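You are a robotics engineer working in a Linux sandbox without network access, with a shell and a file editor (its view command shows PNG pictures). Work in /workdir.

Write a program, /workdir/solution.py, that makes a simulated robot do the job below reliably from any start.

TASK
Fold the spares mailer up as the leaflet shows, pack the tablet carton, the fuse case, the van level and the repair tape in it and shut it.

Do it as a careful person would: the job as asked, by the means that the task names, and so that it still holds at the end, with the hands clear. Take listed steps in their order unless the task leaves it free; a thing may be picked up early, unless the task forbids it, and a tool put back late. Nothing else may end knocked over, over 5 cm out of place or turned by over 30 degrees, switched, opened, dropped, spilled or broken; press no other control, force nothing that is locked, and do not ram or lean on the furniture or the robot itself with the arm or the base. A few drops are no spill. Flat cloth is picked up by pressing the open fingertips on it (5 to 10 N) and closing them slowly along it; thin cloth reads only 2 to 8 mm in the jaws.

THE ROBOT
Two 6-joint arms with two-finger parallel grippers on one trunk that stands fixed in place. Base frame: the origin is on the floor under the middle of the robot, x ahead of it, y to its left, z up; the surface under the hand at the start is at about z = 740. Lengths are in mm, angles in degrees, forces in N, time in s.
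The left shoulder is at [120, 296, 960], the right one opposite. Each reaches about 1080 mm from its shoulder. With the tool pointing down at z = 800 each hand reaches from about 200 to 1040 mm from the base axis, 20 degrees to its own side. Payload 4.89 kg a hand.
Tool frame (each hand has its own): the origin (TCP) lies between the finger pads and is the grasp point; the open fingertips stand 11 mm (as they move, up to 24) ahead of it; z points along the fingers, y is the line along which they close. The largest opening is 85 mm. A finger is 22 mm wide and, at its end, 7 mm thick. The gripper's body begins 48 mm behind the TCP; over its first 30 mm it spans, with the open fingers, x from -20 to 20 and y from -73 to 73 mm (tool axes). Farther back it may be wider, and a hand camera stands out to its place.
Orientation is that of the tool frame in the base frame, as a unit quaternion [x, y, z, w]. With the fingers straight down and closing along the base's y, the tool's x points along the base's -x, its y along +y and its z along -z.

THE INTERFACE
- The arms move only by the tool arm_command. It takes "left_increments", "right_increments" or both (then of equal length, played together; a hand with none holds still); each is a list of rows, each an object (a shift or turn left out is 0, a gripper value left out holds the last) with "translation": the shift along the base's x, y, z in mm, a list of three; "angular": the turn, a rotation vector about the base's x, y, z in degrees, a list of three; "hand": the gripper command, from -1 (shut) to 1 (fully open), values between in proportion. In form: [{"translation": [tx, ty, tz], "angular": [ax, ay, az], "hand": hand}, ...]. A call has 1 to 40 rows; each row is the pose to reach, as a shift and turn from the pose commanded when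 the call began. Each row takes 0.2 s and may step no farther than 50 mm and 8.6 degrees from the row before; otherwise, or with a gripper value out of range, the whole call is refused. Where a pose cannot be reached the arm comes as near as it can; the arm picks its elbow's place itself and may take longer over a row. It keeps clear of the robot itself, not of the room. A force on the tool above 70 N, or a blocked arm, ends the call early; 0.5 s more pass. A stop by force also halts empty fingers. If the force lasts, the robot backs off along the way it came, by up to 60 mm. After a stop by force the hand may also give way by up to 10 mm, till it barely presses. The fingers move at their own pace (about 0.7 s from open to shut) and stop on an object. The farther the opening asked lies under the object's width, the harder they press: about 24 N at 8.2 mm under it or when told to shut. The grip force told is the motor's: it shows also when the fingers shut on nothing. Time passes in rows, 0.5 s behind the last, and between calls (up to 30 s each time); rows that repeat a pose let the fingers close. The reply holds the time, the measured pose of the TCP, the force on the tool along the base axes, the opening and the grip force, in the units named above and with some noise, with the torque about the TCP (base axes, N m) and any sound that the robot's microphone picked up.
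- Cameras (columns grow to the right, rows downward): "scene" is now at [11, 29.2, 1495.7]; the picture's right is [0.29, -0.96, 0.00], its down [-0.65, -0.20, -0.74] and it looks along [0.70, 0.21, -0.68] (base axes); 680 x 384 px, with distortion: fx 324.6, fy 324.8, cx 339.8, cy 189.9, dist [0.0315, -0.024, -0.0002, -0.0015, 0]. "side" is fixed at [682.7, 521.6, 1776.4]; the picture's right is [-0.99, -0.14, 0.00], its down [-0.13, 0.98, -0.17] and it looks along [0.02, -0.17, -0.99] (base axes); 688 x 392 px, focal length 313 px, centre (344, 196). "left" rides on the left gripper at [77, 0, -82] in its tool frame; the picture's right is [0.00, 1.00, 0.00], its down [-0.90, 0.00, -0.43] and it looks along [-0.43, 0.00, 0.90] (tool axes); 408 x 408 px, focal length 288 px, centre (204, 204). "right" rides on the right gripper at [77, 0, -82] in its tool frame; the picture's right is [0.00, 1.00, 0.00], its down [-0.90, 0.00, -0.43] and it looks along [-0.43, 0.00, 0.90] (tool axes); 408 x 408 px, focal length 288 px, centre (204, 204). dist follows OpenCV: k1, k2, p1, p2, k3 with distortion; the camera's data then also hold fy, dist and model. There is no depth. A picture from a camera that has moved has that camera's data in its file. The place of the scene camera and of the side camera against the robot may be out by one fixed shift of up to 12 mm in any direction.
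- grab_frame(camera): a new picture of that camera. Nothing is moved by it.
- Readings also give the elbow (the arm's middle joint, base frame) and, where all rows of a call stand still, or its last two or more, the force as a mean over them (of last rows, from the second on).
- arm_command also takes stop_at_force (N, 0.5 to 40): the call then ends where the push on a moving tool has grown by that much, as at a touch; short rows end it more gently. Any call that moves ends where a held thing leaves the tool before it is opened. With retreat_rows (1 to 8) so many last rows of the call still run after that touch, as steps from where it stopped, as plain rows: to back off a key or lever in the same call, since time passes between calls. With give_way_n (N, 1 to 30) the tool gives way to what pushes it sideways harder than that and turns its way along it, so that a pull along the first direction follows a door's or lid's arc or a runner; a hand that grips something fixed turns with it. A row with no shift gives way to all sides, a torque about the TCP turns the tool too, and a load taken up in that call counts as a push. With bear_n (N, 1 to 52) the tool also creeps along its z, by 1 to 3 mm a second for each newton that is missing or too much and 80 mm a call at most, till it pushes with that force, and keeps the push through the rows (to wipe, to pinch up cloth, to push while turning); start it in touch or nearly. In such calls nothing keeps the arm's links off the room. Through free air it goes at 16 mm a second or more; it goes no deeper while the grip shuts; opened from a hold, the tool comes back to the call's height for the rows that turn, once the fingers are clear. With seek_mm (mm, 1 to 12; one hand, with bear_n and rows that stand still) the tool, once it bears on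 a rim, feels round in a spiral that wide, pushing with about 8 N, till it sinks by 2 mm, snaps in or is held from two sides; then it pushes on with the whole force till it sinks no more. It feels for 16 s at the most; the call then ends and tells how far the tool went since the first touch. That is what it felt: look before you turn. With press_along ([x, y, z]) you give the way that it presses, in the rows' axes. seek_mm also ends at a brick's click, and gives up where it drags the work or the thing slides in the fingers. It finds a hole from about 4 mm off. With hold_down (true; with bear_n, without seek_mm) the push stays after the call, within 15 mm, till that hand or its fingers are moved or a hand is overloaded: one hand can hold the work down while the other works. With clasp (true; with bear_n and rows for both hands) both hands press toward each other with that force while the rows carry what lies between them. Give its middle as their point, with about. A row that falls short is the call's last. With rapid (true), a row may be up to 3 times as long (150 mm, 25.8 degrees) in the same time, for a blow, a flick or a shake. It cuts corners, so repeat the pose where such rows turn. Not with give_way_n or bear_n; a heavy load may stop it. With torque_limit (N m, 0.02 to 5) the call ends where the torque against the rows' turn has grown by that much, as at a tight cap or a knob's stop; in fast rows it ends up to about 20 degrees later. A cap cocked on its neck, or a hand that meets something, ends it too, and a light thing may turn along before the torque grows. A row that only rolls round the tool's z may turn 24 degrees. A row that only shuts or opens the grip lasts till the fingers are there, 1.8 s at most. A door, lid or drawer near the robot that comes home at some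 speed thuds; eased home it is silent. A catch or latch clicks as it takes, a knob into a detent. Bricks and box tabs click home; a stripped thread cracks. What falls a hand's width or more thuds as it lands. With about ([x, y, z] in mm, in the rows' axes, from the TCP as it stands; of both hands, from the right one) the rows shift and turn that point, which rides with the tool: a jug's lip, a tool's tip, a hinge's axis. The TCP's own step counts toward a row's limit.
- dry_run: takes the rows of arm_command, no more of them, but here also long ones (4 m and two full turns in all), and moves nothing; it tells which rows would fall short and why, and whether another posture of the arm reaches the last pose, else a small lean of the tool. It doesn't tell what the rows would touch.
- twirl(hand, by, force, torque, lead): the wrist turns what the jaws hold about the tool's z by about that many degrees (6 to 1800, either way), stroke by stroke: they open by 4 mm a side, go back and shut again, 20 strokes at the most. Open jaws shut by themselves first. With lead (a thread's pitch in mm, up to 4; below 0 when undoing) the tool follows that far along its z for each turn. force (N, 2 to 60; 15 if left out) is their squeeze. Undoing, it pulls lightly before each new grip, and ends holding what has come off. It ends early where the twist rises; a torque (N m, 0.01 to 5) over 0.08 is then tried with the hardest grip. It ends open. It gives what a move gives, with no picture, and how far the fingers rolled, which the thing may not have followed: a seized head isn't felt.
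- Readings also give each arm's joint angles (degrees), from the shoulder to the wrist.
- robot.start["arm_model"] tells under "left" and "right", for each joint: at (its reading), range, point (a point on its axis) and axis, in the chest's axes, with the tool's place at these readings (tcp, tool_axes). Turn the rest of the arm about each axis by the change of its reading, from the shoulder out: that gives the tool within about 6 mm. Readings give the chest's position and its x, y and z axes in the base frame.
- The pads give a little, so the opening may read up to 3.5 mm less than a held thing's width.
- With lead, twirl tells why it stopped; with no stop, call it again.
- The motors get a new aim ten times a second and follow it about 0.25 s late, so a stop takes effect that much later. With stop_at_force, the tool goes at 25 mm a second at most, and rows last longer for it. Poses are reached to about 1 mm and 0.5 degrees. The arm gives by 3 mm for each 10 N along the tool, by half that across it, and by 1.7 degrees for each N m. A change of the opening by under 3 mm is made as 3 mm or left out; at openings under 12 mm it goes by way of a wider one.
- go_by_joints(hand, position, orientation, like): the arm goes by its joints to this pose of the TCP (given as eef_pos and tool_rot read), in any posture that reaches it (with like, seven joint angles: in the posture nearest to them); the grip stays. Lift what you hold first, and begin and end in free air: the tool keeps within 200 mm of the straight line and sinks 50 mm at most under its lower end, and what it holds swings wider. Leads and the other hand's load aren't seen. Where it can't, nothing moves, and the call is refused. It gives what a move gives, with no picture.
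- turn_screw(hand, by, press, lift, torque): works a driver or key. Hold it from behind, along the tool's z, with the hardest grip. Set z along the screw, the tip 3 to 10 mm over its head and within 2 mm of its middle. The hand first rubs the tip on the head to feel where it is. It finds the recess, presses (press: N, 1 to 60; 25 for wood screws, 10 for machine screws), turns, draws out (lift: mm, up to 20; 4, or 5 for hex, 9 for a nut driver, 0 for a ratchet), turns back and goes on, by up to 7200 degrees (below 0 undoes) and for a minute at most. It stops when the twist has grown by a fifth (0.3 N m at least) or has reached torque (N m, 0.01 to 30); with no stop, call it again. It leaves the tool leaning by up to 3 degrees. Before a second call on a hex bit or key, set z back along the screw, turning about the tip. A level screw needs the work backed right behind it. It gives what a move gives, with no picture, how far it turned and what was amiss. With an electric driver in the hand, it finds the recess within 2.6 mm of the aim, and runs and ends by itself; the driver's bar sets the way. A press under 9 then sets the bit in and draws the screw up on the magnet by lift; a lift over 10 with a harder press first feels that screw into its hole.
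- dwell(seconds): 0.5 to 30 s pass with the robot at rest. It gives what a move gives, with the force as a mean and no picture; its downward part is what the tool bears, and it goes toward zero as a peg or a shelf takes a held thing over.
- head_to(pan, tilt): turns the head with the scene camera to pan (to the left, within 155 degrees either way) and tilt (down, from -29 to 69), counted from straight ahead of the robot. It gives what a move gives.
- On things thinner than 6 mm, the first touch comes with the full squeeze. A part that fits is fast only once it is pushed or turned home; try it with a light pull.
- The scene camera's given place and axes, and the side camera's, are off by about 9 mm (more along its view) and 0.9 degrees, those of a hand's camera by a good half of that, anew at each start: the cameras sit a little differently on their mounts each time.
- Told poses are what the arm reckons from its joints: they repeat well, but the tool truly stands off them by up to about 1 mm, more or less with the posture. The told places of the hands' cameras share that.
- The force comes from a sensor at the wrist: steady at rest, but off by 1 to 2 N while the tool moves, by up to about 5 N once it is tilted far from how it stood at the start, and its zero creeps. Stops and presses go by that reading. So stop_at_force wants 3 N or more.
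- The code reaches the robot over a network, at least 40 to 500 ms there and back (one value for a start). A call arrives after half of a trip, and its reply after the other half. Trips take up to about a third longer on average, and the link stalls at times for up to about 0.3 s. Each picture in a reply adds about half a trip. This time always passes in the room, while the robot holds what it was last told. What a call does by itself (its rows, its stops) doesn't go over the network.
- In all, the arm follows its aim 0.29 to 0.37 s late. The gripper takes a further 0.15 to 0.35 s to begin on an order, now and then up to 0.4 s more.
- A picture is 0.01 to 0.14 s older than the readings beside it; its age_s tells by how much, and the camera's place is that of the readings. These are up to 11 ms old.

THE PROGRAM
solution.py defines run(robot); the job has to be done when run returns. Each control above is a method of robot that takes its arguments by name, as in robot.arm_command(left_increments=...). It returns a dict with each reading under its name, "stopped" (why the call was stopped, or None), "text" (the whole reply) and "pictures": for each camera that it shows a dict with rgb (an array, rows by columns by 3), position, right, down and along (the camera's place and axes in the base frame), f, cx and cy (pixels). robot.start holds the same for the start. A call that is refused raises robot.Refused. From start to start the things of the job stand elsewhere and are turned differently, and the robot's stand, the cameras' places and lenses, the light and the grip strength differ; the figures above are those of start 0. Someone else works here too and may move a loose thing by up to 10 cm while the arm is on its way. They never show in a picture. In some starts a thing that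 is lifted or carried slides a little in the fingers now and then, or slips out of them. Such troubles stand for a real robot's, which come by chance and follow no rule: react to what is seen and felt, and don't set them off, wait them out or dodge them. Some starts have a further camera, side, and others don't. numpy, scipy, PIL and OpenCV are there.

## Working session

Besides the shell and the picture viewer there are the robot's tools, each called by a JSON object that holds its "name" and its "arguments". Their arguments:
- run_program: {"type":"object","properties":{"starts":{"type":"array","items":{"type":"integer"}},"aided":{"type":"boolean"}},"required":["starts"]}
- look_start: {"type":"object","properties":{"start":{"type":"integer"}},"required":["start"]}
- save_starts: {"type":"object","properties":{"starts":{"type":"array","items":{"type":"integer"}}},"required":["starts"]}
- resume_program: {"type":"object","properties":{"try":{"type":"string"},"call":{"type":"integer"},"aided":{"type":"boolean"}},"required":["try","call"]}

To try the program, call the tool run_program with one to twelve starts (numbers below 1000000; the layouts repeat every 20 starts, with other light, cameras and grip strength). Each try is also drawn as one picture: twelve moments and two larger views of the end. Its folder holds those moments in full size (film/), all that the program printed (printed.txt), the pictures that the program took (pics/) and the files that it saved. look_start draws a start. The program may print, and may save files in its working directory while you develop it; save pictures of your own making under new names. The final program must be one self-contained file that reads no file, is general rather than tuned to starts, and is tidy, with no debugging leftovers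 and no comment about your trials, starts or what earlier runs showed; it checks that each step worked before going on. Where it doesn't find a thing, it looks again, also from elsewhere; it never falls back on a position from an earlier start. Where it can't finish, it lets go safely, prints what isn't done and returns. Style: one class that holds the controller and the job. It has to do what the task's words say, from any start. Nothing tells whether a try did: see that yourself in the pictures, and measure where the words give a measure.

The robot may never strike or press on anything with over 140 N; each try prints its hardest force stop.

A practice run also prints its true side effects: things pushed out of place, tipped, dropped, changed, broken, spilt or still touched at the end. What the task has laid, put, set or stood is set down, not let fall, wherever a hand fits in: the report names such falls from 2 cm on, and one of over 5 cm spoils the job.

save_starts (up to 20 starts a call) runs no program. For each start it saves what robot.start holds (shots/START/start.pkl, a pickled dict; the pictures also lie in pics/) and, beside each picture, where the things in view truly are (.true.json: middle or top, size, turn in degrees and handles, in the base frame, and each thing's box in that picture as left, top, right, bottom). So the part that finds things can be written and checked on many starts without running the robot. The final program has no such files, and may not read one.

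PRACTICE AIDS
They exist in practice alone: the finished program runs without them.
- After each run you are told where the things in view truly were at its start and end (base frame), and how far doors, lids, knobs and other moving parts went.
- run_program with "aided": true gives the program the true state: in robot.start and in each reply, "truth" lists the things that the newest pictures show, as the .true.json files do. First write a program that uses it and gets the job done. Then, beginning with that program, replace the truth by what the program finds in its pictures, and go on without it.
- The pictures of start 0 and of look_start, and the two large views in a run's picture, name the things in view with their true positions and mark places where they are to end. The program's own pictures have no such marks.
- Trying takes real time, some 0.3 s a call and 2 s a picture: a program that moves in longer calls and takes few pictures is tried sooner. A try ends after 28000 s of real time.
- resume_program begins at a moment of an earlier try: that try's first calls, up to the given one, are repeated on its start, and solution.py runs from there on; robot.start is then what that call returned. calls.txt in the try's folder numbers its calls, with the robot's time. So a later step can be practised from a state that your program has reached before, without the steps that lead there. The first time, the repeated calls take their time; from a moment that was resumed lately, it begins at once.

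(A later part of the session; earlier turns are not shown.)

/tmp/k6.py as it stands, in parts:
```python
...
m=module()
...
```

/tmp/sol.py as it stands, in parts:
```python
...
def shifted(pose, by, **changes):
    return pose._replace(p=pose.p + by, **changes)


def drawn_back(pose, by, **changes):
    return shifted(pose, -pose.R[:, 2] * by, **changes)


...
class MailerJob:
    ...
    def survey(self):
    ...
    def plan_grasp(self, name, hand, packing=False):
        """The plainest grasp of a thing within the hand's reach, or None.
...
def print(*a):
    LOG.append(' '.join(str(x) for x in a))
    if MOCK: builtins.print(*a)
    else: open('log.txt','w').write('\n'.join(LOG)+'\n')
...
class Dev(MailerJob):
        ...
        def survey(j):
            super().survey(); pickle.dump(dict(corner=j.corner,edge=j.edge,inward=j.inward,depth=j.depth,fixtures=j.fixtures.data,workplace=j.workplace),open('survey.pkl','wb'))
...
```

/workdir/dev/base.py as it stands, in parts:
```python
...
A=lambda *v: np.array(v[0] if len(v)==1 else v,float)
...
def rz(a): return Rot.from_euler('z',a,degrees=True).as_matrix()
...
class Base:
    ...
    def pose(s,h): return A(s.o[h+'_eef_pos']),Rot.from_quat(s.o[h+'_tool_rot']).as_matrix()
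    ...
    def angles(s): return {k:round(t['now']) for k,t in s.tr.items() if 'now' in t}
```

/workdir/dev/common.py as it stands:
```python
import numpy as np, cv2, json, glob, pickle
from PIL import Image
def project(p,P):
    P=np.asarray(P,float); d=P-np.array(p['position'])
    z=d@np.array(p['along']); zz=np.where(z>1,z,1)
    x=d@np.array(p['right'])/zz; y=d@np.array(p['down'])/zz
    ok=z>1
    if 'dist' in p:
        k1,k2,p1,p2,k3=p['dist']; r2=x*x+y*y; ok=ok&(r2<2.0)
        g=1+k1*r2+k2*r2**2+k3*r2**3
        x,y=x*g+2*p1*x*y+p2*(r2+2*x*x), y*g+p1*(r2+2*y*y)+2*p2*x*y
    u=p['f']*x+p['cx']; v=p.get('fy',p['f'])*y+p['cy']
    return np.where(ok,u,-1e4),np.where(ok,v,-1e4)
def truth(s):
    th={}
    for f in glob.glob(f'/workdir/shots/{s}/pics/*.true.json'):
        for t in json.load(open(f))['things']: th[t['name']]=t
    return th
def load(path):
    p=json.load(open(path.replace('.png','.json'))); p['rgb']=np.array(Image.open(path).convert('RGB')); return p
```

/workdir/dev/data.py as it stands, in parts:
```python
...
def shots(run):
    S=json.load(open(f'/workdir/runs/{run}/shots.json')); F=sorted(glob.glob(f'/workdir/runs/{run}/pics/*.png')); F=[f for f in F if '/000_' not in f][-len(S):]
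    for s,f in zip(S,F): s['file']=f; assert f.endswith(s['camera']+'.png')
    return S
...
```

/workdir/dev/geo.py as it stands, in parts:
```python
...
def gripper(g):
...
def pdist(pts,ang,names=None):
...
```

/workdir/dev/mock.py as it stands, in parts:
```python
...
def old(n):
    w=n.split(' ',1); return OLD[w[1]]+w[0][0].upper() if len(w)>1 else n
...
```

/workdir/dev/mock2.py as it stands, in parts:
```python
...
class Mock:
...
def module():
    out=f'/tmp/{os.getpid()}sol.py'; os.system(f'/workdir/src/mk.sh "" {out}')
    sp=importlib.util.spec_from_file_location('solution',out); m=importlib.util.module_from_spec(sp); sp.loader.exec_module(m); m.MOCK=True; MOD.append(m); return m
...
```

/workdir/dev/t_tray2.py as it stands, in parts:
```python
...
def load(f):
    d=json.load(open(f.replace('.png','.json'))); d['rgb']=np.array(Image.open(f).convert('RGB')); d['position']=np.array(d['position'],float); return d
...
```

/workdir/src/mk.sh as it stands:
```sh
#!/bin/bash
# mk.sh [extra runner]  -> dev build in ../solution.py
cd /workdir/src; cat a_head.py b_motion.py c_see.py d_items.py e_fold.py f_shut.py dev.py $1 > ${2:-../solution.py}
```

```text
truly, parts that move: spares mailer right front ear turns from 90 (shut) to 0 (open) degrees: -0 at the start, -6.7 to 161.9 on the way, 89.5 at the end; spares mailer front wall turns from 90 (shut) to 0 (open) degrees: 0 at the start, 0 to 139.5 on the way, 89.2 at the end; spares mailer right wall top turns from 90 (shut) to 0 (open) degrees: 0 at the start, 0 to 94.9 on the way, 83.2 at the end; spares mailer right outer wall turns from 90 (shut) to 0 (open) degrees: -0 at the start, -0.3 to 90.3 on the way, 89.6 at the end; spares mailer right inner wall turns from 90 (shut) to 0 (open) degrees: 0 at the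 start, 0 to 108.9 on the way, 96.1 at the end; spares mailer right lid wing turns from 90 (shut) to 0 (open) degrees: 0 at the start, 0 to 159.4 on the way, 93.1 at the end; spares mailer right back ear turns from 90 (shut) to 0 (open) degrees: 0 at the start, 0 to 157.2 on the way, 89.5 at the end; spares mailer left front ear turns from 90 (shut) to 0 (open) degrees: -0 at the start, -6.7 to 163 on the way, 89.5 at the end

start 243: the program ran to its end; ended at 993 s after 519 calls; force stops 0; side effects: spares fuses was dropped, not set down; fuse case was let fall 6 cm into its place; van level was let fall 4 cm into its place; picture: runs/061_start243/film.png
truly, at the start (base frame, mm): spares mailer middle [722.0, 257.0, 741.0], turned -96.0 degrees; tablet carton middle [1092.0, 431.0, 749.0], turned -130.0 degrees; spares mailer inside top [726.0, 257.0, 743.0], turned -96.0 degrees; fuse case middle [918.0, 428.0, 749.0], turned -116.0 degrees; van level middle [601.0, 60.0, 748.0], turned -62.0 degrees; repair tape middle [793.0, 46.0, 749.0], turned 62.0 degrees; spares mailer right inner wall middle [701.0, 67.0, 741.0], turned to 0.0 degrees (shut 90.0, open 0.0); spares mailer left front ear middle [651.0, 385.0, 741.0], turned to -0.0 degrees (shut 90.0, open 0.0); spares mailer right front ear middle [625.0, 147.0, 741.0], turned to -0.0 degrees (shut 90.0, open 0.0); spares mailer right wall top middle [705.0, 98.0, 741.0], turned to 0.0 degrees (shut 90.0, open 0.0); spares mailer right outer wall middle [708.0, 131.0, 741.0], turned to -0.0 degrees (shut 90.0, open 0.0); spares mailer front wall middle [637.0, 266.0, 741.0], turned to 0.0 degrees (shut 90.0, open 0.0); spares mailer left outer wall middle [735.0, 384.0,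 741.0], turned to -0.0 degrees (shut 90.0, open 0.0); spares mailer left wall top middle [739.0, 416.0, 741.0], turned to 0.0 degrees (shut 90.0, open 0.0); spares mailer right back ear middle [793.0, 129.0, 741.0], turned to 0.0 degrees (shut 90.0, open 0.0); spares mailer left inner wall middle [742.0, 448.0, 741.0], turned to 0.0 degrees (shut 90.0, open 0.0)
truly, at the end (base frame, mm): spares mailer middle [498.0, 62.0, 741.0], turned -90.0 degrees; tablet carton middle [503.0, 115.0, 752.0], turned -179.0 degrees; spares mailer inside top [502.0, 62.0, 743.0], turned -90.0 degrees; fuse case middle [498.0, 22.0, 752.0], turned -179.0 degrees; van level middle [500.0, 67.0, 751.0], turned -179.0 degrees; repair tape middle [506.0, 31.0, 770.0], turned 30.0 degrees; spares mailer right wall top middle [499.0, -33.0, 800.0], turned to 81.9 degrees (shut 90.0, open 0.0); spares mailer right front ear middle [467.0, -33.0, 770.0], turned to 89.5 degrees (shut 90.0, open 0.0); spares mailer right outer wall middle [499.0, -36.0, 771.0], turned to 89.6 degrees (shut 90.0, open 0.0); spares mailer right inner wall middle [499.0, -29.0, 772.0], turned to 97.3 degrees (shut 90.0, open 0.0); spares mailer right lid wing middle [499.0, -24.0, 776.0], turned to 91.7 degrees (shut 90.0, open 0.0); spares mailer right back ear middle [530.0, -33.0, 769.0], turned to 89.5 degrees (shut 90.0, open 0.0)
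truly, parts that move: spares mailer right inner wall turns from 90 (shut) to 0 (open) degrees: 0 at the start, 0 to 109.7 on the way, 97.3 at the end; spares mailer left front ear turns from 90 (shut) to 0 (open) degrees: -0 at the start, -6.7 to 163 on the way, 89.5 at the end; spares mailer right front ear turns from 90 (shut) to 0 (open) degrees: -0 at the start, -6.7 to 161.8 on the way, 89.5 at the end; spares mailer right wall top turns from 90 (shut) to 0 (open) degrees: 0 at the start, 0 to 96.6 on the way, 81.9 at the end; spares mailer right outer wall turns from 90 (shut) to 0 (open) degrees: -0 at the start, -0 to 90.3 on the way, 89.6 at the end; spares mailer front wall turns from 90 (shut) to 0 (open) degrees: 0 at the start, 0 to 139.4 on the way, 89.2 at the end; spares mailer left outer wall turns from 90 (shut) to 0 (open) degrees: -0 at the start, -0 to 90 on the way, 89.6 at the end; spares mailer left wall top turns from 90 (shut) to 0 (open) degrees: 0 at the start, 0 to 98.2 on the way, 83 at the end

start 245: the program ran to its end; ended at 818 s after 415 calls; force stops 0; side effects: spares fuses was dropped, not set down; spares tape was dropped, not set down; fuse case was let fall 7 cm into its place; repair tape was let fall 5 cm into its place; picture: runs/061_start245/film.png
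truly, at the start (base frame, mm): spares mailer middle [722.0, 353.0, 741.0], turned -156.0 degrees; tablet carton middle [1018.0, 423.0, 749.0], turned 132.0 degrees; spares mailer inside top [724.0, 349.0, 743.0], turned -156.0 degrees; fuse case middle [1097.0, 458.0, 749.0], turned 133.0 degrees; van level middle [542.0, 133.0, 748.0], turned -18.0 degrees; repair tape middle [844.0, -36.0, 749.0], turned 134.0 degrees; spares mailer front wall middle [687.0, 430.0, 741.0], turned to 0.0 degrees (shut 90.0, open 0.0); spares mailer right front ear middle [579.0, 380.0, 741.0], turned to -0.0 degrees (shut 90.0, open 0.0); spares mailer right outer wall middle [606.0, 301.0, 741.0], turned to -0.0 degrees (shut 90.0, open 0.0); spares mailer left front ear middle [797.0, 478.0, 741.0], turned to -0.0 degrees (shut 90.0, open 0.0); spares mailer right wall top middle [576.0, 287.0, 741.0], turned to 0.0 degrees (shut 90.0, open 0.0); spares mailer right lid wing middle [693.0, 153.0, 741.0], turned to 0.0 degrees (shut 90.0, open 0.0); spares mailer right inner wall middle [547.0, 274.0, 741.0], turned to 0.0 degrees (shut 90.0, open 0.0); spares mailer left outer wall middle [839.0, 405.0, 741.0], turned to -0.0 degrees (shut 90.0, open 0.0); spares mailer right back ear middle [647.0, 227.0, 741.0], turned to 0.0 degrees (shut 90.0, open 0.0); spares mailer back wall middle [757.0, 274.0, 741.0], turned to -0.0 degrees (shut 90.0, open 0.0)
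truly, at the end (base frame, mm): spares mailer middle [490.0, 54.0, 741.0], turned -90.0 degrees; tablet carton middle [495.0, 85.0, 752.0], turned -179.0 degrees; spares mailer inside top [494.0, 54.0, 743.0], turned -90.0 degrees; fuse case middle [512.0, 29.0, 752.0], turned -180.0 degrees; van level middle [499.0, 86.0, 770.0], turned 0.0 degrees; repair tape middle [497.0, 23.0, 770.0], turned 94.0 degrees; spares mailer right wall top middle [490.0, -41.0, 800.0], turned to 82.6 degrees (shut 90.0, open 0.0); spares mailer right front ear middle [458.0, -41.0, 770.0], turned to 89.5 degrees (shut 90.0, open 0.0); spares mailer right outer wall middle [490.0, -45.0, 771.0], turned to 89.6 degrees (shut 90.0, open 0.0); spares mailer right inner wall middle [490.0, -38.0, 772.0], turned to 96.6 degrees (shut 90.0, open 0.0); spares mailer right lid wing middle [490.0, -32.0, 776.0], turned to 92.4 degrees (shut 90.0, open 0.0); spares mailer right back ear middle [521.0, -41.0, 769.0], turned to 89.5 degrees (shut 90.0, open 0.0)
truly, parts that move: spares mailer front wall turns from 90 (shut) to 0 (open) degrees: 0 at the start, 0 to 139.6 on the way, 89.2 at the end; spares mailer right front ear turns from 90 (shut) to 0 (open) degrees: -0 at the start, -6.7 to 162.7 on the way, 89.5 at the end; spares mailer right outer wall turns from 90 (shut) to 0 (open) degrees: -0 at the start, -0 to 90.3 on the way, 89.6 at the end; spares mailer left front ear turns from 90 (shut) to 0 (open) degrees: -0 at the start, -6.7 to 165 on the way, 89.5 at the end; spares mailer right wall top turns from 90 (shut) to 0 (open) degrees: 0 at the start, 0 to 92.2 on the way, 82.6 at the end; spares mailer right lid wing turns from 90 (shut) to 0 (open) degrees: 0 at the start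, 0 to 159.2 on the way, 92.4 at the end; spares mailer right inner wall turns from 90 (shut) to 0 (open) degrees: 0 at the start, 0 to 109.7 on the way, 96.6 at the end; spares mailer left outer wall turns from 90 (shut) to 0 (open) degrees: -0 at the start, -0 to 90.1 on the way, 89.6 at the end
```

```bash
cd /workdir; for d in runs/061_*; do echo "== $d"; sed -n '/DROP/,$p' $d/log.txt | grep "DROP\|Trying\|Stopped\|folded\| in \|STOP" | cut -c1-170 | head -24; done
```

```text
== runs/061_start236
DROP fuse case at x 119 -> [ 203.9 -246.6 -731. ] yaw -81 tilt 180
Trying again: the fuse case slipped out.
Trying again: the fuse case is not to be seen.
Trying again: the fuse case is not to be seen.
Trying again: the fuse case is not to be seen.
Trying again: the fuse case is not to be seen.
Stopped: the fuse case is not to be seen.  Not done: packing it, shutting it.
== runs/061_start237
DROP tablet carton at x -103 -> [-102.6   -9.3   83. ] yaw 0 tilt 0
Trying again: the tablet carton slipped out.
Trying again: the tablet carton is not to be seen.
Trying again: the tablet carton is not to be seen.
Trying again: the tablet carton is not to be seen.
Trying again: the tablet carton is not to be seen.
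Stopped: the tablet carton is not to be seen.  Not done: packing it, shutting it.
== runs/061_start238
DROP fuse case at x -44 -> [-43.9  -5.5  31. ] yaw 0 tilt 0
Trying again: the fuse case slipped out.
276 t585 in fc [-43.2  -2.7] [-43.7  -5.2  31. ] yaw 0 tilt 0
279 t588 in fc [-43.2  -2.7] [-43.5  -5.3  31. ] yaw 0 tilt 0
287 t607 in fc [6.3 1.6] [ 9.3 -0.  22. ] yaw 1 tilt 30
295 t625 in fc [37.1  2.2] [40.7  3.  12. ] yaw -4 tilt 0
DROP van level at x 10 -> [  3.4 -10.   22. ] yaw -4 tilt 33
Trying again: the van level slipped out.
323 t673 in vl [  6.6 -12.1] [ 3.  -9.8 22. ] yaw -4 tilt 33
326 t676 in vl [  6.4 -12.4] [  3.3 -10.   22. ] yaw -4 tilt 33
334 t694 in vl [  2.9 -11.2] [-0.1 -8.5 20. ] yaw -3 tilt 27
342 t712 in vl [  1.8 -12.8] [-1.4 -9.6 11. ] yaw -2 tilt 0
350 t730 in vl [-12.9  -2. ] [-21.    2.6  11. ] yaw 0 tilt 0
358 t749 in vl [-12.7  -0.8] [-20.8   4.2  11. ] yaw 0 tilt 0
385 t802 in rt [31.4  4.4] [31.8  5.1 30. ] yaw -35 tilt 0
   STOP 447 stopped in row 27 (right hand): the held thing left the tool; the commanded pose is now the measured one tuck_flap_in/shut_lid
   STOP 456 stopped in row 3 (right hand): the held thing left the tool; the commanded pose is now the measured one shut_lid/shut
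Trying again: the lid will not stay shut.
Trying again: the lid will not stay shut.
Trying again: the lid will not stay shut.
Stopped: the lid will not stay shut.  Not done: shutting it.
== runs/061_start239
DROP tablet carton at x -89 -> [-44.3 -10.7  12. ] yaw 0 tilt 180
Trying again: the tablet carton slipped out.
Trying again: the tablet carton is not to be seen.
Trying again: the tablet carton is not to be seen.
Trying again: the tablet carton is not to be seen.
Trying again: the tablet carton is not to be seen.
Stopped: the tablet carton is not to be seen.  Not done: packing it, shutting it.
== runs/061_start240
DROP tablet carton at x -70 -> [-24.7  -9.6  12. ] yaw 0 tilt 180
Trying again: the tablet carton slipped out.
Trying again: the tablet carton is not to be seen.
Trying again: the tablet carton is not to be seen.
Trying again: the tablet carton is not to be seen.
Trying again: the tablet carton is not to be seen.
Stopped: the tablet carton is not to be seen.  Not done: packing it, shutting it.
== runs/061_start241
DROP tablet carton at x -110 -> [-147.6  -10.9    9. ] yaw 0 tilt 180
Trying again: the tablet carton slipped out.
Trying again: the tablet carton is not to be seen.
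Trying again: the tablet carton is not to be seen.
Trying again: the tablet carton is not to be seen.
Trying again: the tablet carton is not to be seen.
Stopped: the tablet carton is not to be seen.  Not done: packing it, shutting it.
== runs/061_start242
DROP tablet carton at x -43 -> [-43.  -10.3  12. ] yaw 0 tilt 0
Trying again: the tablet carton slipped out.
255 t575 in tc [-40.9 -10.4] [-42.5  -9.5  12. ] yaw 1 tilt 0
258 t578 in tc [-41.  -11.1] [-42.6 -10.1  12. ] yaw 0 tilt 0
266 t597 in tc [-41.3 -10. ] [-43.5  -9.   12. ] yaw 1 tilt 0
274 t616 in tc [-40.8 -10. ] [-42.8  -8.4  12. ] yaw 1 tilt 0
282 t635 in tc [-40.8  -9.9] [-42.6  -8.6  12. ] yaw 1 tilt 0
290 t654 in tc [-41.1 -10. ] [-43.5  -8.5  12. ] yaw 1 tilt 0
317 t710 in fc [30.7  2.8] [30.5  5.1 12. ] yaw -1 tilt 0
340 t756 in vl [-27.    7.2] [-31.9   7.8  30. ] yaw 0 tilt 0
DROP repair tape at x 103 -> [152.8  -8.    9. ] yaw 30 tilt 180
Trying again: the repair tape slipped out.
394 t853 in rt [32.2  5.7] [30.9  7.8 30. ] yaw -2 tilt 180
   STOP 441 stopped in row 39 (right hand): the held thing left the tool; the commanded pose is now the measured one crease_wing/fold_wing
The mailer is folded, packed and shut.
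== runs/061_start243
DROP fuse case at x 77 -> [67.6 -9.6 25. ] yaw 0 tilt 90
Trying again: the fuse case slipped out.
290 t556 in fc [65.9 -5.2] [67.5 -9.7 25. ] yaw -1 tilt 90
293 t558 in fc [65.7 -5.3] [67.6 -9.9 25. ] yaw -1 tilt 90
301 t573 in fc [37.6 -3.4] [37.6 -2.5 12. ] yaw -1 tilt 180
DROP van level at x 30 -> [29.7 -7.3 29. ] yaw 7 tilt 0
Trying again: the van level slipped out.
328 t607 in vl [28.9 -8.1] [29.6 -7.4 29. ] yaw 6 tilt 0
331 t609 in vl [28.7 -8.5] [29.8 -7.5 29. ] yaw 6 tilt 0
339 t627 in vl [12.8 -2.5] [10.7 -1.6 28. ] yaw 2 tilt 18
347 t643 in vl [ 4.4 -2.6] [ 1.7 -0.8 22. ] yaw 1 tilt 33
355 t659 in vl [ 2.9 -3.1] [-0.4 -1.1 21. ] yaw 0 tilt 29
363 t675 in vl [ 1.  -3.2] [-2.3 -1.3 20. ] yaw 0 tilt 26
Trying again: something is in the way of the repair tape.
Trying again: something is in the way of the repair tape.
438 t811 in rt [33.4  4.4] [31.5  5.3 30. ] yaw 29 tilt 0
   STOP 502 stopped in row 9 (right hand): the held thing left the tool; the commanded pose is now the measured one tuck_flap_in/shut_lid
The mailer is folded, packed and shut.
== runs/061_start244
DROP tablet carton at x -58 -> [-57.2  -9.   12. ] yaw 0 tilt 0
Trying again: the tablet carton slipped out.
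249 t531 in tc [-56.2  -9.9] [-56.9  -8.9  12. ] yaw 0 tilt 0
252 t534 in tc [-56.3  -9.9] [-57.   -8.9  12. ] yaw 0 tilt 0
260 t552 in tc [-56.5 -10.3] [-57.4  -8.8  12. ] yaw 0 tilt 0
268 t569 in tc [-56.5  -9.7] [-57.9  -9.1  12. ] yaw 0 tilt 0
276 t587 in tc [-56.2  -9.4] [-57.   -8.8  12. ] yaw -1 tilt 0
284 t605 in tc [-55.3  -8.6] [-55.8  -7.6  12. ] yaw -1 tilt 0
312 t663 in fc [31.8  5.1] [31.9  6.9 12. ] yaw 0 tilt 0
333 t702 in vl [-17.7   2.2] [-22.1   5.9  24. ] yaw -1 tilt 41
341 t718 in vl [-24.4   3.2] [-29.4   6.5  23. ] yaw 1 tilt 37
   STOP 349 stopped in row 2 (right hand): the force on the tool passed its limit at 90 N (the readings are from after the pick/carry_in
Trying again: stopped in row 2 (right hand): the force on the tool passed its limit at 90 N (the readings are from after the stop); the commanded pose is now the measured
   STOP 359 stopped in row 2 (right hand): the force on the tool passed its limit at 88 N (the readings are from after the pick/carry_in
Trying again: stopped in row 2 (right hand): the force on the tool passed its limit at 88 N (the readings are from after the stop); the commanded pose is now the measured
   STOP 369 stopped in row 2 (right hand): the force on the tool passed its limit at 89 N (the readings are from after the pick/carry_in
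Trying again: stopped in row 2 (right hand): the force on the tool passed its limit at 89 N (the readings are from after the stop); the commanded pose is now the measured
   STOP 379 stopped in row 2 (right hand): the force on the tool passed its limit at 92 N (the readings are from after the pick/carry_in
Trying again: stopped in row 2 (right hand): the force on the tool passed its limit at 92 N (the readings are from after the stop); the commanded pose is now the measured
   STOP 389 stopped in row 2 (right hand): the force on the tool passed its limit at 90 N (the readings are from after the pick/carry_in
Trying again: stopped in row 2 (right hand): the force on the tool passed its limit at 90 N (the readings are from after the stop); the commanded pose is now the measured
   STOP 399 stopped in row 2 (right hand): the force on the tool passed its limit at 82 N (the readings are from after the pick/carry_in
Stopped: stopped in row 2 (right hand): the force on the tool passed its limit at 82 N (the readings are from after the stop); the commanded pose is now the measured one.
== runs/061_start245
DROP fuse case at x 29 -> [29.2 -7.6 12. ] yaw -1 tilt 0
Trying again: the fuse case slipped out.
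263 t518 in fc [27.7 -8.2] [28.8 -7.9 12. ] yaw 0 tilt 0
266 t520 in fc [28.1 -8.1] [29.1 -7.9 12. ] yaw 0 tilt 0
274 t537 in fc [31.2  2.4] [32.1  2.7 12. ] yaw 0 tilt 0
297 t577 in vl [-30.    5.4] [-32.4   6.9  30. ] yaw 0 tilt 0
DROP repair tape at x 44 -> [ 39.6 -11.3  30. ] yaw -85 tilt 0
Trying again: the repair tape slipped out.
324 t613 in rt [ 41.  -12.1] [ 39.8 -11.   30. ] yaw -85 tilt 0
327 t616 in rt [ 41.1 -12.3] [ 39.7 -11.2  30. ] yaw -85 tilt 0
335 t632 in rt [29.6  3.4] [29.9  4.6 30. ] yaw -85 tilt 0
The mailer is folded, packed and shut.
== runs/061_start246
DROP tablet carton at x 20 -> [18.7 -8.1 12. ] yaw -1 tilt 0
Trying again: the tablet carton slipped out.
277 t592 in tc [21. -7.] [18.9 -8.3 12. ] yaw -1 tilt 0
280 t595 in tc [21.  -6.7] [19.1 -8.  12. ] yaw -1 tilt 0
288 t614 in tc [17.2 -6.5] [15.5 -7.1 12. ] yaw 0 tilt 0
296 t633 in tc [14.8 -6.2] [12.3 -7.5 12. ] yaw 0 tilt 0
304 t651 in tc [12.  -6.1] [10.2 -7.1 12. ] yaw 0 tilt 0
312 t670 in tc [ 5.4 -5.1] [ 3.4 -5.7 12. ] yaw 0 tilt 0
Trying again: something is in the way of the fuse case.
Trying again: something is in the way of the fuse case.
Trying again: something is in the way of the fuse case.
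Trying again: something is in the way of the fuse case.
Trying again: something is in the way of the fuse case.
Stopped: something is in the way of the fuse case.  Not done: packing it, shutting it.
== runs/061_start249
DROP fuse case at x -4 -> [20.3 -6.2 25. ] yaw -3 tilt 90
Trying again: the fuse case slipped out.
280 t544 in fc [21.9 -3.3] [20.2 -5.8 25. ] yaw -3 tilt 90
283 t547 in fc [22.  -3.2] [20.3 -6.3 25. ] yaw -3 tilt 90
291 t561 in fc [31.2  5.7] [29.2  2.5 25. ] yaw -3 tilt 90
   STOP 306 stopped in row 9 (right hand): the held thing left the tool; the commanded pose is now the measured one haul/carry_in
Trying again: the van level slipped out.
330 t629 in vl [-29.9  10.7] [-31.3  10.7  30. ] yaw 0 tilt 0
   STOP 345 stopped in row 5 (right hand): the held thing left the tool; the commanded pose is now the measured one carry_in/stow
Trying again: the repair tape slipped out.
DROP repair tape at x 74 -> [50.5 -5.1 29. ] yaw -2 tilt 90
Trying again: the repair tape slipped out.
383 t698 in rt [48.4 -7.3] [49.9 -6.9 29. ] yaw -2 tilt 90
386 t701 in rt [48.  -7.6] [49.8 -6.8 29. ] yaw -3 tilt 90
394 t714 in rt [47.8 -7.1] [49.  -7.6 29. ] yaw -7 tilt 90
402 t728 in rt [46.6 -7.1] [47.8 -8.2 29. ] yaw -12 tilt 90
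410 t742 in rt [46.  -8.4] [47.8 -9.1 29. ] yaw -16 tilt 90
418 t755 in rt [45.7 -9. ] [47.  -9.4 29. ] yaw -18 tilt 90
   STOP 485 stopped in row 27 (right hand): the held thing left the tool; the commanded pose is now the measured one tuck_flap_in/shut_lid
The mailer is folded, packed and shut.
```

```bash
cd /workdir; head -30 runs/061_start244/log.txt | cut -c1-220; echo ...; sed -n '/^341/,/^360/p' runs/061_start244/log.txt | cut -c1-220; python3 - <<'E'
import json,pickle,numpy as np
S=json.load(open('runs/061_start244/shots.json'))
L=[(s['n'],s['truth']['leaflet']['centre'],s['truth']['leaflet']['yaw']) for s in S if 'leaflet' in s['truth']]
print([(a,b) for a,b in zip(L,L[1:]) if a[1:]!=b[1:]])
for s in S:
    if 340<=s['n']<=352: print(s['n'],s['camera'],s['caller'][:4],s['readings']['right_eef_pos'],s['readings']['right_tool_rot'],s['items'],s['table'])
first=next(s for s in S if len(s['items'])==4); fb=next(s for s in S if 'find_blank' in s['caller'])
print({n:np.round(np.array(fb['items'][n][0])-first['items'][n][0]) for n in first['items']})
E
```

```text
35 t52 sight rt True [-0.7  0.7] 21
39 t60 sight vl True [0.2 1.4] 0
42 t66 sight fc True [-0.4  0.8] 0
46 t77 sight tc True [0.2 1.9] 0
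52 t89 track l True 0.26 moved 28 off [-1.2  1.4] 0.0 tilt 0 
table [205.4 275.2 740. ] -0.5 838.0 edge shift 0 now -277 work [450.  60. 740.] mounts {'right': array([ 3.3,  1.9, -6.9,  0.5,  0.1,  0.4]), 'left': array([ 0.6,  3.8, -2.2, -0. , -0.3, -0.3])}
55 t92 track l True 0.27 moved 0 off [-1.3  1.1] -0.0 tilt 0 
58 t97 sight vl True [0.6 1.3] 0
   MOVED 59 van level [-48.  41.   0.]
   MOVED 60 van level [-16.  14.   0.]
62 t101 sight vl False [ 64.6 -53.7] 6
65 t104 sight vl True [-0.5  1. ] 0
69 t109 sight vl True [-0.6  1.6] -1
72 t115 pick['van level', 'left']   | L [-0.  0. -0.] 43.9 R [ 0. -0.  0.] 85.3
76 t124 set_down['van level', 'left', 20]   | L [-0.  0.  0.] 63.6 R [-0. -1. -0.] 85.3
77 t128 slide[]   | L [-0.  0.  0.] 63.6 R [ 0.  0. -1.] 85.3
80 t133 track l True 0.28 moved 0 off [-1.4  1.1] -0.1 tilt 0 
85 t147 slide[]   | L [-2.  0. -2.] 0.0 R [ 0.  0. -1.] 85.3
88 t151 track l True 0.29 moved 9 off [-1.3  0.5] 0.0 tilt 0 
   STOP 93 stopped in row 2 (left hand): the held thing left the tool; the commanded pose is now the measured one rub/twist
94 t163 twist[10]   | L [-0.  0. -0.] 51.7 R [ 0. -0. -0.] 85.3
97 t167 track l True 0.29 moved 11 off [-1.5 -0.1] 0.4 tilt 0 
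100 t177 pinch['left', 'front wall']   | L [-2. -2.  2.] 2.7 R [ 1.  0. -1.] 85.3
105 t208 wait[16] off [0. 1.] -0.0 tilt 1 lfe=-7 rfe=-7  | L [2. 0. 6.] 2.7 R [ 1.  0. -1.] 85.3
107 t212 fetch_blank[] off [0. 1.] -0.0 tilt 1   | L [ 0.  1. -0.] 2.7 R [ 1.  0. -1.] 85.3
110 t217 track r True 0.19 moved 2 off [0.2 3.4] -0.3 tilt 1 
113 t228 wait[4] off [0.2 2.4] -0.3 tilt 1 rfe=166  | L [-1.  1. -0.] 2.7 R [ 0. -1. -1.] 0.0
117 t235 track r True 0.19 moved 1 off [-0.1  1.9] -0.3 tilt 1 rfe=97
      crease right front ear 100.0 true 97.1
125 t254 sight tc True [0.2 1.7] 0
...
341 t718 track r True 0.31 moved 5 off [1.6 0.5] -0.1 tilt 0 
341 t718 in vl [-24.4   3.2] [-29.4   6.5  23. ] yaw 1 tilt 37
344 t721 track r True 0.30 moved 0 off [1.6 0.9] -0.2 tilt 0 
347 t726 sight rt True [-1.1  0.3] 66
   STOP 349 stopped in row 2 (right hand): the force on the tool passed its limit at 90 N (the readings are from after the pick/carry_in
349 t729 pick['repair tape', 'right']   | L [-0.  0.  0.] 0.0 R [ 1. -2.  1.] 79.9
Trying again: stopped in row 2 (right hand): the force on the tool passed its limit at 90 N (the readings are from after the stop); the commanded pose is now the measured one.
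354 t736 track r True 0.32 moved 1 off [0.7 1.6] -0.6 tilt 0 
357 t740 sight rt True [-0.7  0.6] 21
   STOP 359 stopped in row 2 (right hand): the force on the tool passed its limit at 88 N (the readings are from after the pick/carry_in
359 t743 pick['repair tape', 'right']   | L [ 0.  0. -1.] 0.0 R [ 2. -1.  0.] 79.9
Trying again: stopped in row 2 (right hand): the force on the tool passed its limit at 88 N (the readings are from after the stop); the commanded pose is now the measured one.
364 t750 track r True 0.33 moved 1 off [0.6 2.2] -0.9 tilt 0 
367 t755 sight rt True [-1.2  0.3] 66
   STOP 369 stopped in row 2 (right hand): the force on the tool passed its limit at 89 N (the readings are from after the pick/carry_in
369 t758 pick['repair tape', 'right']   | L [-0.  0. -1.] 0.0 R [ 1. -1.  0.] 79.9
Trying again: stopped in row 2 (right hand): the force on the tool passed its limit at 89 N (the readings are from after the stop); the commanded pose is now the measured one.
374 t764 track r True 0.32 moved 1 off [1.1 1.5] -0.2 tilt 0 
377 t769 sight rt True [-0.7  0.3] 21
   STOP 379 stopped in row 2 (right hand): the force on the tool passed its limit at 92 N (the readings are from after the pick/carry_in
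379 t772 pick['repair tape', 'right']   | L [ 0.  0. -0.] 0.0 R [ 1. -1.  0.] 79.9
Trying again: stopped in row 2 (right hand): the force on the tool passed its limit at 92 N (the readings are from after the stop); the commanded pose is now the measured one.
384 t779 track r True 0.30 moved 1 off [1.1 1.4] -0.6 tilt 0 
387 t783 sight rt True [-1.   0.4] 66
   STOP 389 stopped in row 2 (right hand): the force on the tool passed its limit at 90 N (the readings are from after the pick/carry_in
389 t786 pick['repair tape', 'right']   | L [ 0.  1. -0.] 0.0 R [ 1. -1.  0.] 79.9
Trying again: stopped in row 2 (right hand): the force on the tool passed its limit at 90 N (the readings are from after the stop); the commanded pose is now the measured one.
394 t793 track r True 0.31 moved 1 off [1.8 1.6] -0.7 tilt 0 
397 t798 sight rt True [-1.1  0.4] 66
   STOP 399 stopped in row 2 (right hand): the force on the tool passed its limit at 82 N (the readings are from after the pick/carry_in
399 t801 pick['repair tape', 'right']   | L [-0.  1. -0.] 0.0 R [ 1. -1.  1.] 80.2
Stopped: stopped in row 2 (right hand): the force on the tool passed its limit at 82 N (the readings are from after the stop); the commanded pose is now the measured one.  Not done: packing it, shutting it.
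403 t806 end off [0.8 1.6] 0.3 tilt 0   | L [-0.  1. -0.] 0.0 R [ 1. -0. -0.] 85.3
[((300, [740.0, -310.0, 873.0], -178.0), (347, [741.0, -313.0, 873.0], -177.0))]
341 right ['look', 'locate', 'stow', 'insist'] [469.5, -44.4, 1041.9] [-0.001, 0.998, 0.071, 0.003] {'van level': [[260.4552277504387, 28.641072052171324, 740.0], 117.18112373352051], 'repair tape': [[582.3424537192539, -120.34205679316966, 740.0], -0.0]} [[205.3830538184497, 275.1522385831148, 740.0], [0.9999619230641713, -0.008726535498373935, 0.0], [-0.008726535498373997, -0.9999619230641713, 0.0], 838.0, [440.0, 60.0, 740.0]]
344 right ['look', 'locate', 'stow', 'insist'] [471.1, -39.7, 1044.2] [-0.001, 0.998, 0.07, -0.002] {'repair tape': [[582.3424537192539, -120.34205679316966, 740.0], -0.0]} [[205.3830538184497, 275.1522385831148, 740.0], [0.9999619230641713, -0.008726535498373935, 0.0], [-0.008726535498373997, -0.9999619230641713, 0.0], 838.0, [440.0, 60.0, 740.0]]
347 right ['look', 'watch', '<genexpr>', 'look_at_item'] [552.6, -136.8, 890.2] [-0.255, 0.967, 0.0, 0.0] {'repair tape': [[582.3424537192539, -120.34205679316966, 740.0], -0.0]} [[205.3830538184497, 275.1522385831148, 740.0], [0.9999619230641713, -0.008726535498373935, 0.0], [-0.008726535498373997, -0.9999619230641713, 0.0], 838.0, [440.0, 60.0, 740.0]]
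{'tablet carton': array([-40.,  19.,   0.]), 'fuse case': array([-32.,  14.,   0.]), 'van level': array([-14.,  14.,   0.]), 'repair tape': array([-16.,  19.,   0.])}
```

View /workdir/runs/061_start244/film.png

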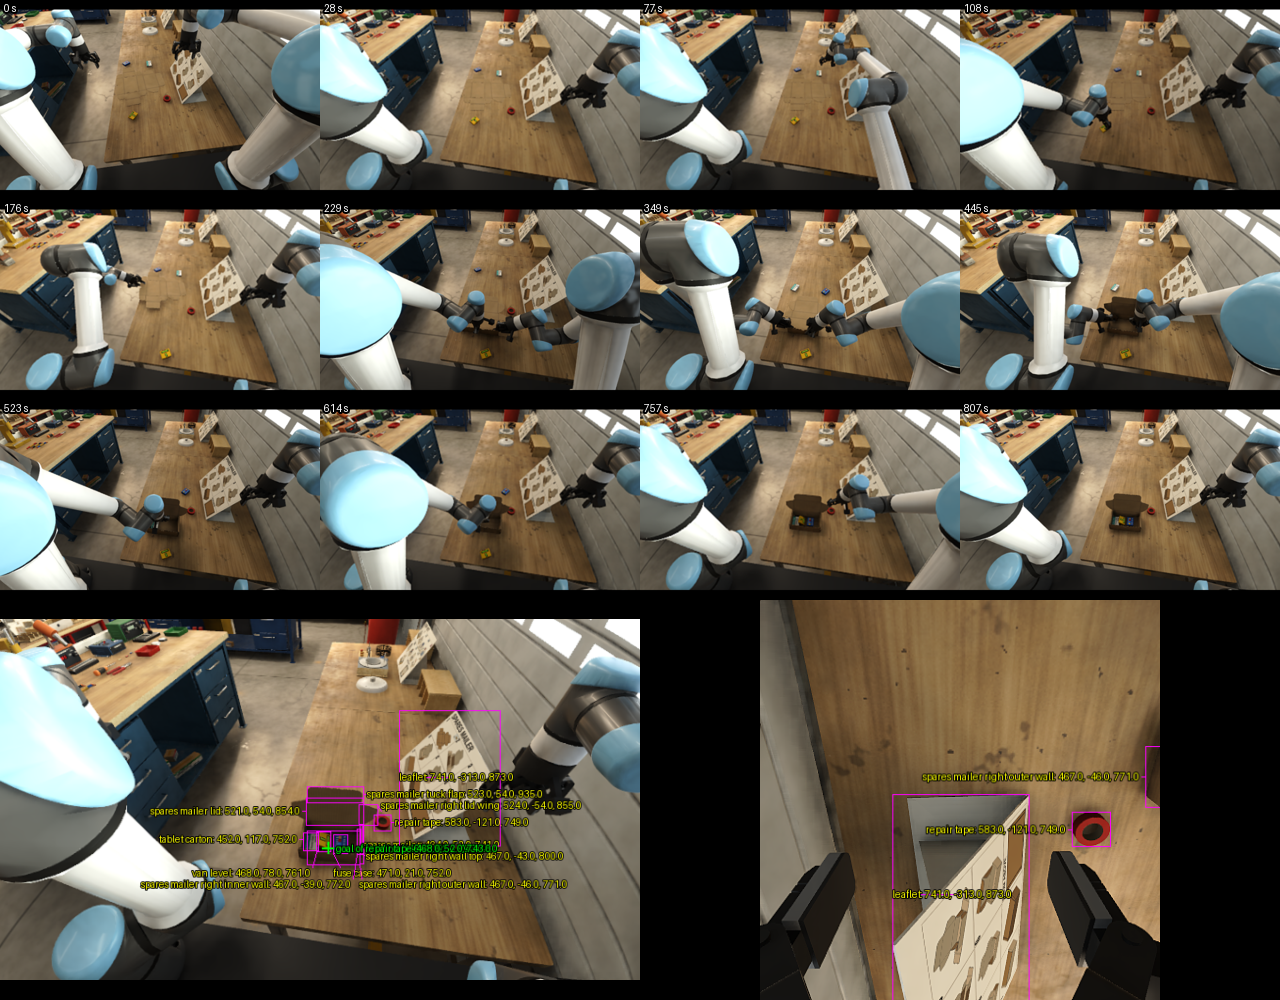

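```bash
cd /workdir/dev; cat > /tmp/t.py <<'E'
import json,glob,numpy as np,sys
sys.path.insert(0,'/workdir/dev')
from geo import *
from mock import old
S=json.load(open('/workdir/runs/061_start244/shots.json')); s=[x for x in S if x['n']==347][0]
import mock2; m=mock2.module()
r=mock2.Mock(4,0); j=m.MailerJob(r); r.job=j
j.corner,j.edge,j.inward=[A(x) for x in s['table'][:3]]; j.depth=s['table'][3]; j.workplace=A(s['table'][4]); j.origin=A(s['origin']); j.yaw=s['yaw']; j.angles=s['angles']; j.items={k:(A(v[0]),v[1]) for k,v in s['items'].items()}
import pickle; j.fixtures=mock2.K(pickle.load(open('/workdir/runs/060_start224/survey.pkl','rb'))['fixtures']+A(-26,13))
g=j.plan_grasp('repair tape','right',True); print(g.cost,g.pose.p,g.pose.R[:,0])
near=m.drawn_back(m.shifted(g.pose,m.UP*26),12)
for b in(50,25,10,0):
    p=m.drawn_back(near,b); H=gripper(p.gap)@p.R.T+p.p; L=(H-j.origin)@rz(j.yaw)
    print(b,{k:round(d,1) for k,d in pdist(L,{old(k):v for k,v in j.angles.items()}).items() if d<20})
D=[]
for d in sorted(glob.glob('/workdir/runs/0[4-6]*_start*')):
    try: S=json.load(open(d+'/shots.json'))
    except Exception: continue
    x=[s for s in S if 'stow' in s['caller']]
    if x: D.append([*(A(x[0]['origin'])-x[0]['table'][4])[:2],x[0]['yaw']+90,*(A(x[-1]['origin'])-x[0]['table'][4])[:2]])
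D=np.array(D); print(len(D),D.mean(0),D.min(0),D.max(0))
E
python3 /tmp/t.py
```

```text
178.11875072726212 [ 575.8 -120.3  765.8] [-0.9  0.  -0.3]
50 {'lid': 9.8, 'tuck': 12.6, 'wingR': 0.2}
25 {'lid': 9.6, 'tuck': 12.6, 'wingR': -0.1}
10 {'lid': 10.9, 'wingR': 1.2}
0 {'lid': 12.9, 'wingR': 1.4}
48 [-3.  -0.9  0.2 -3.   0.7] [ -7.9 -10.   -0.9 -10.5  -9.1] [ 3.7  5.7  1.9 22.4 18.7]
```

```bash
cd /workdir; grep -H "held thing left" runs/0[2-6]*/log.txt | grep -v "rub\|crease_wing\|tuck_flap\|shut_lid\|fold_\|latch\|steps\|roll_side\|raise_back\|turn_front\|fetch\|back_off\|let_go\|bend" | sed 's/the commanded pose is now the measured one//; s/.log.txt: *//' | cut -c6-150; echo; grep -c . runs/0[2-6]*/log.txt | awk -F: '$2>100' | wc -l; grep -h "slipped out" runs/0[2-6]*/log.txt runs/059*/printed.txt| sort | uniq -c
```

```text
022_start14STOP 19 stopped in row 4 (left hand): the held thing left the tool; 
022_start14STOP 25 stopped in row 4 (left hand): the held thing left the tool; 
022_start9STOP 14 stopped in row 4 (left hand): the held thing left the tool; 
023_start14STOP 19 stopped in row 5 (left hand): the held thing left the tool; 
028_start86STOP 84 stopped in row 11 (left hand): the held thing left the tool;  haul/set_aside
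031_start84STOP 304 stopped in row 8 (right hand): the held thing left the tool;  haul/stow
034_start121STOP 81 stopped in row 8 (right hand): the held thing left the tool;  haul/set_aside
034_start121STOP 326 stopped in row 1 (right hand): the held thing left the tool;  pick/stow
039_start127STOP 1 stopped in row 6 (right hand): the held thing left the tool;  _run_code/_run_module_as_main
040_start127STOP 1 stopped in row 6 (right hand): the held thing left the tool;  _run_code/_run_module_as_main
041_start127STOP 1 stopped in row 6 (right hand): the held thing left the tool;  _run_code/_run_module_as_main
044_start151STOP 81 stopped in row 11 (right hand): the held thing left the tool;  haul/set_aside
044_start151STOP 162 stopped in row 13 (left hand): the held thing left the tool;  haul/set_aside
045_start147STOP 6 stopped in row 5 (right hand): the held thing left the tool;  _run_code/_run_module_as_main
048_start147STOP 18 stopped in row 3 (right hand): the held thing left the tool;  _run_code/_run_module_as_main
052_start204STOP 147 stopped in row 15 (left hand): the held thing left the tool;  haul/set_aside
052_start205STOP 68 stopped in row 13 (right hand): the held thing left the tool;  haul/set_aside
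053_start200STOP 12 stopped in row 5 (right hand): the held thing left the tool;  _run_code/_run_module_as_main
060_start227STOP 290 stopped in row 5 (right hand): the held thing left the tool;  haul/stow
060_start228STOP 148 stopped in row 3 (left hand): the held thing left the tool;  pick/set_aside
060_start234STOP 64 stopped in row 20 (left hand): the held thing left the tool;  haul/set_aside
060_start234STOP 104 stopped in row 8 (right hand): the held thing left the tool;  haul/set_aside
061_start240STOP 139 stopped in row 9 (left hand): the held thing left the tool;  haul/set_aside
061_start249STOP 306 stopped in row 9 (right hand): the held thing left the tool;  haul/carry_in
061_start249STOP 345 stopped in row 5 (right hand): the held thing left the tool;  carry_in/stow

65
      7 Trying again: the fuse case slipped out.
      7 Trying again: the repair tape slipped out.
      9 Trying again: the tablet carton slipped out.
      7 Trying again: the van level slipped out.
```

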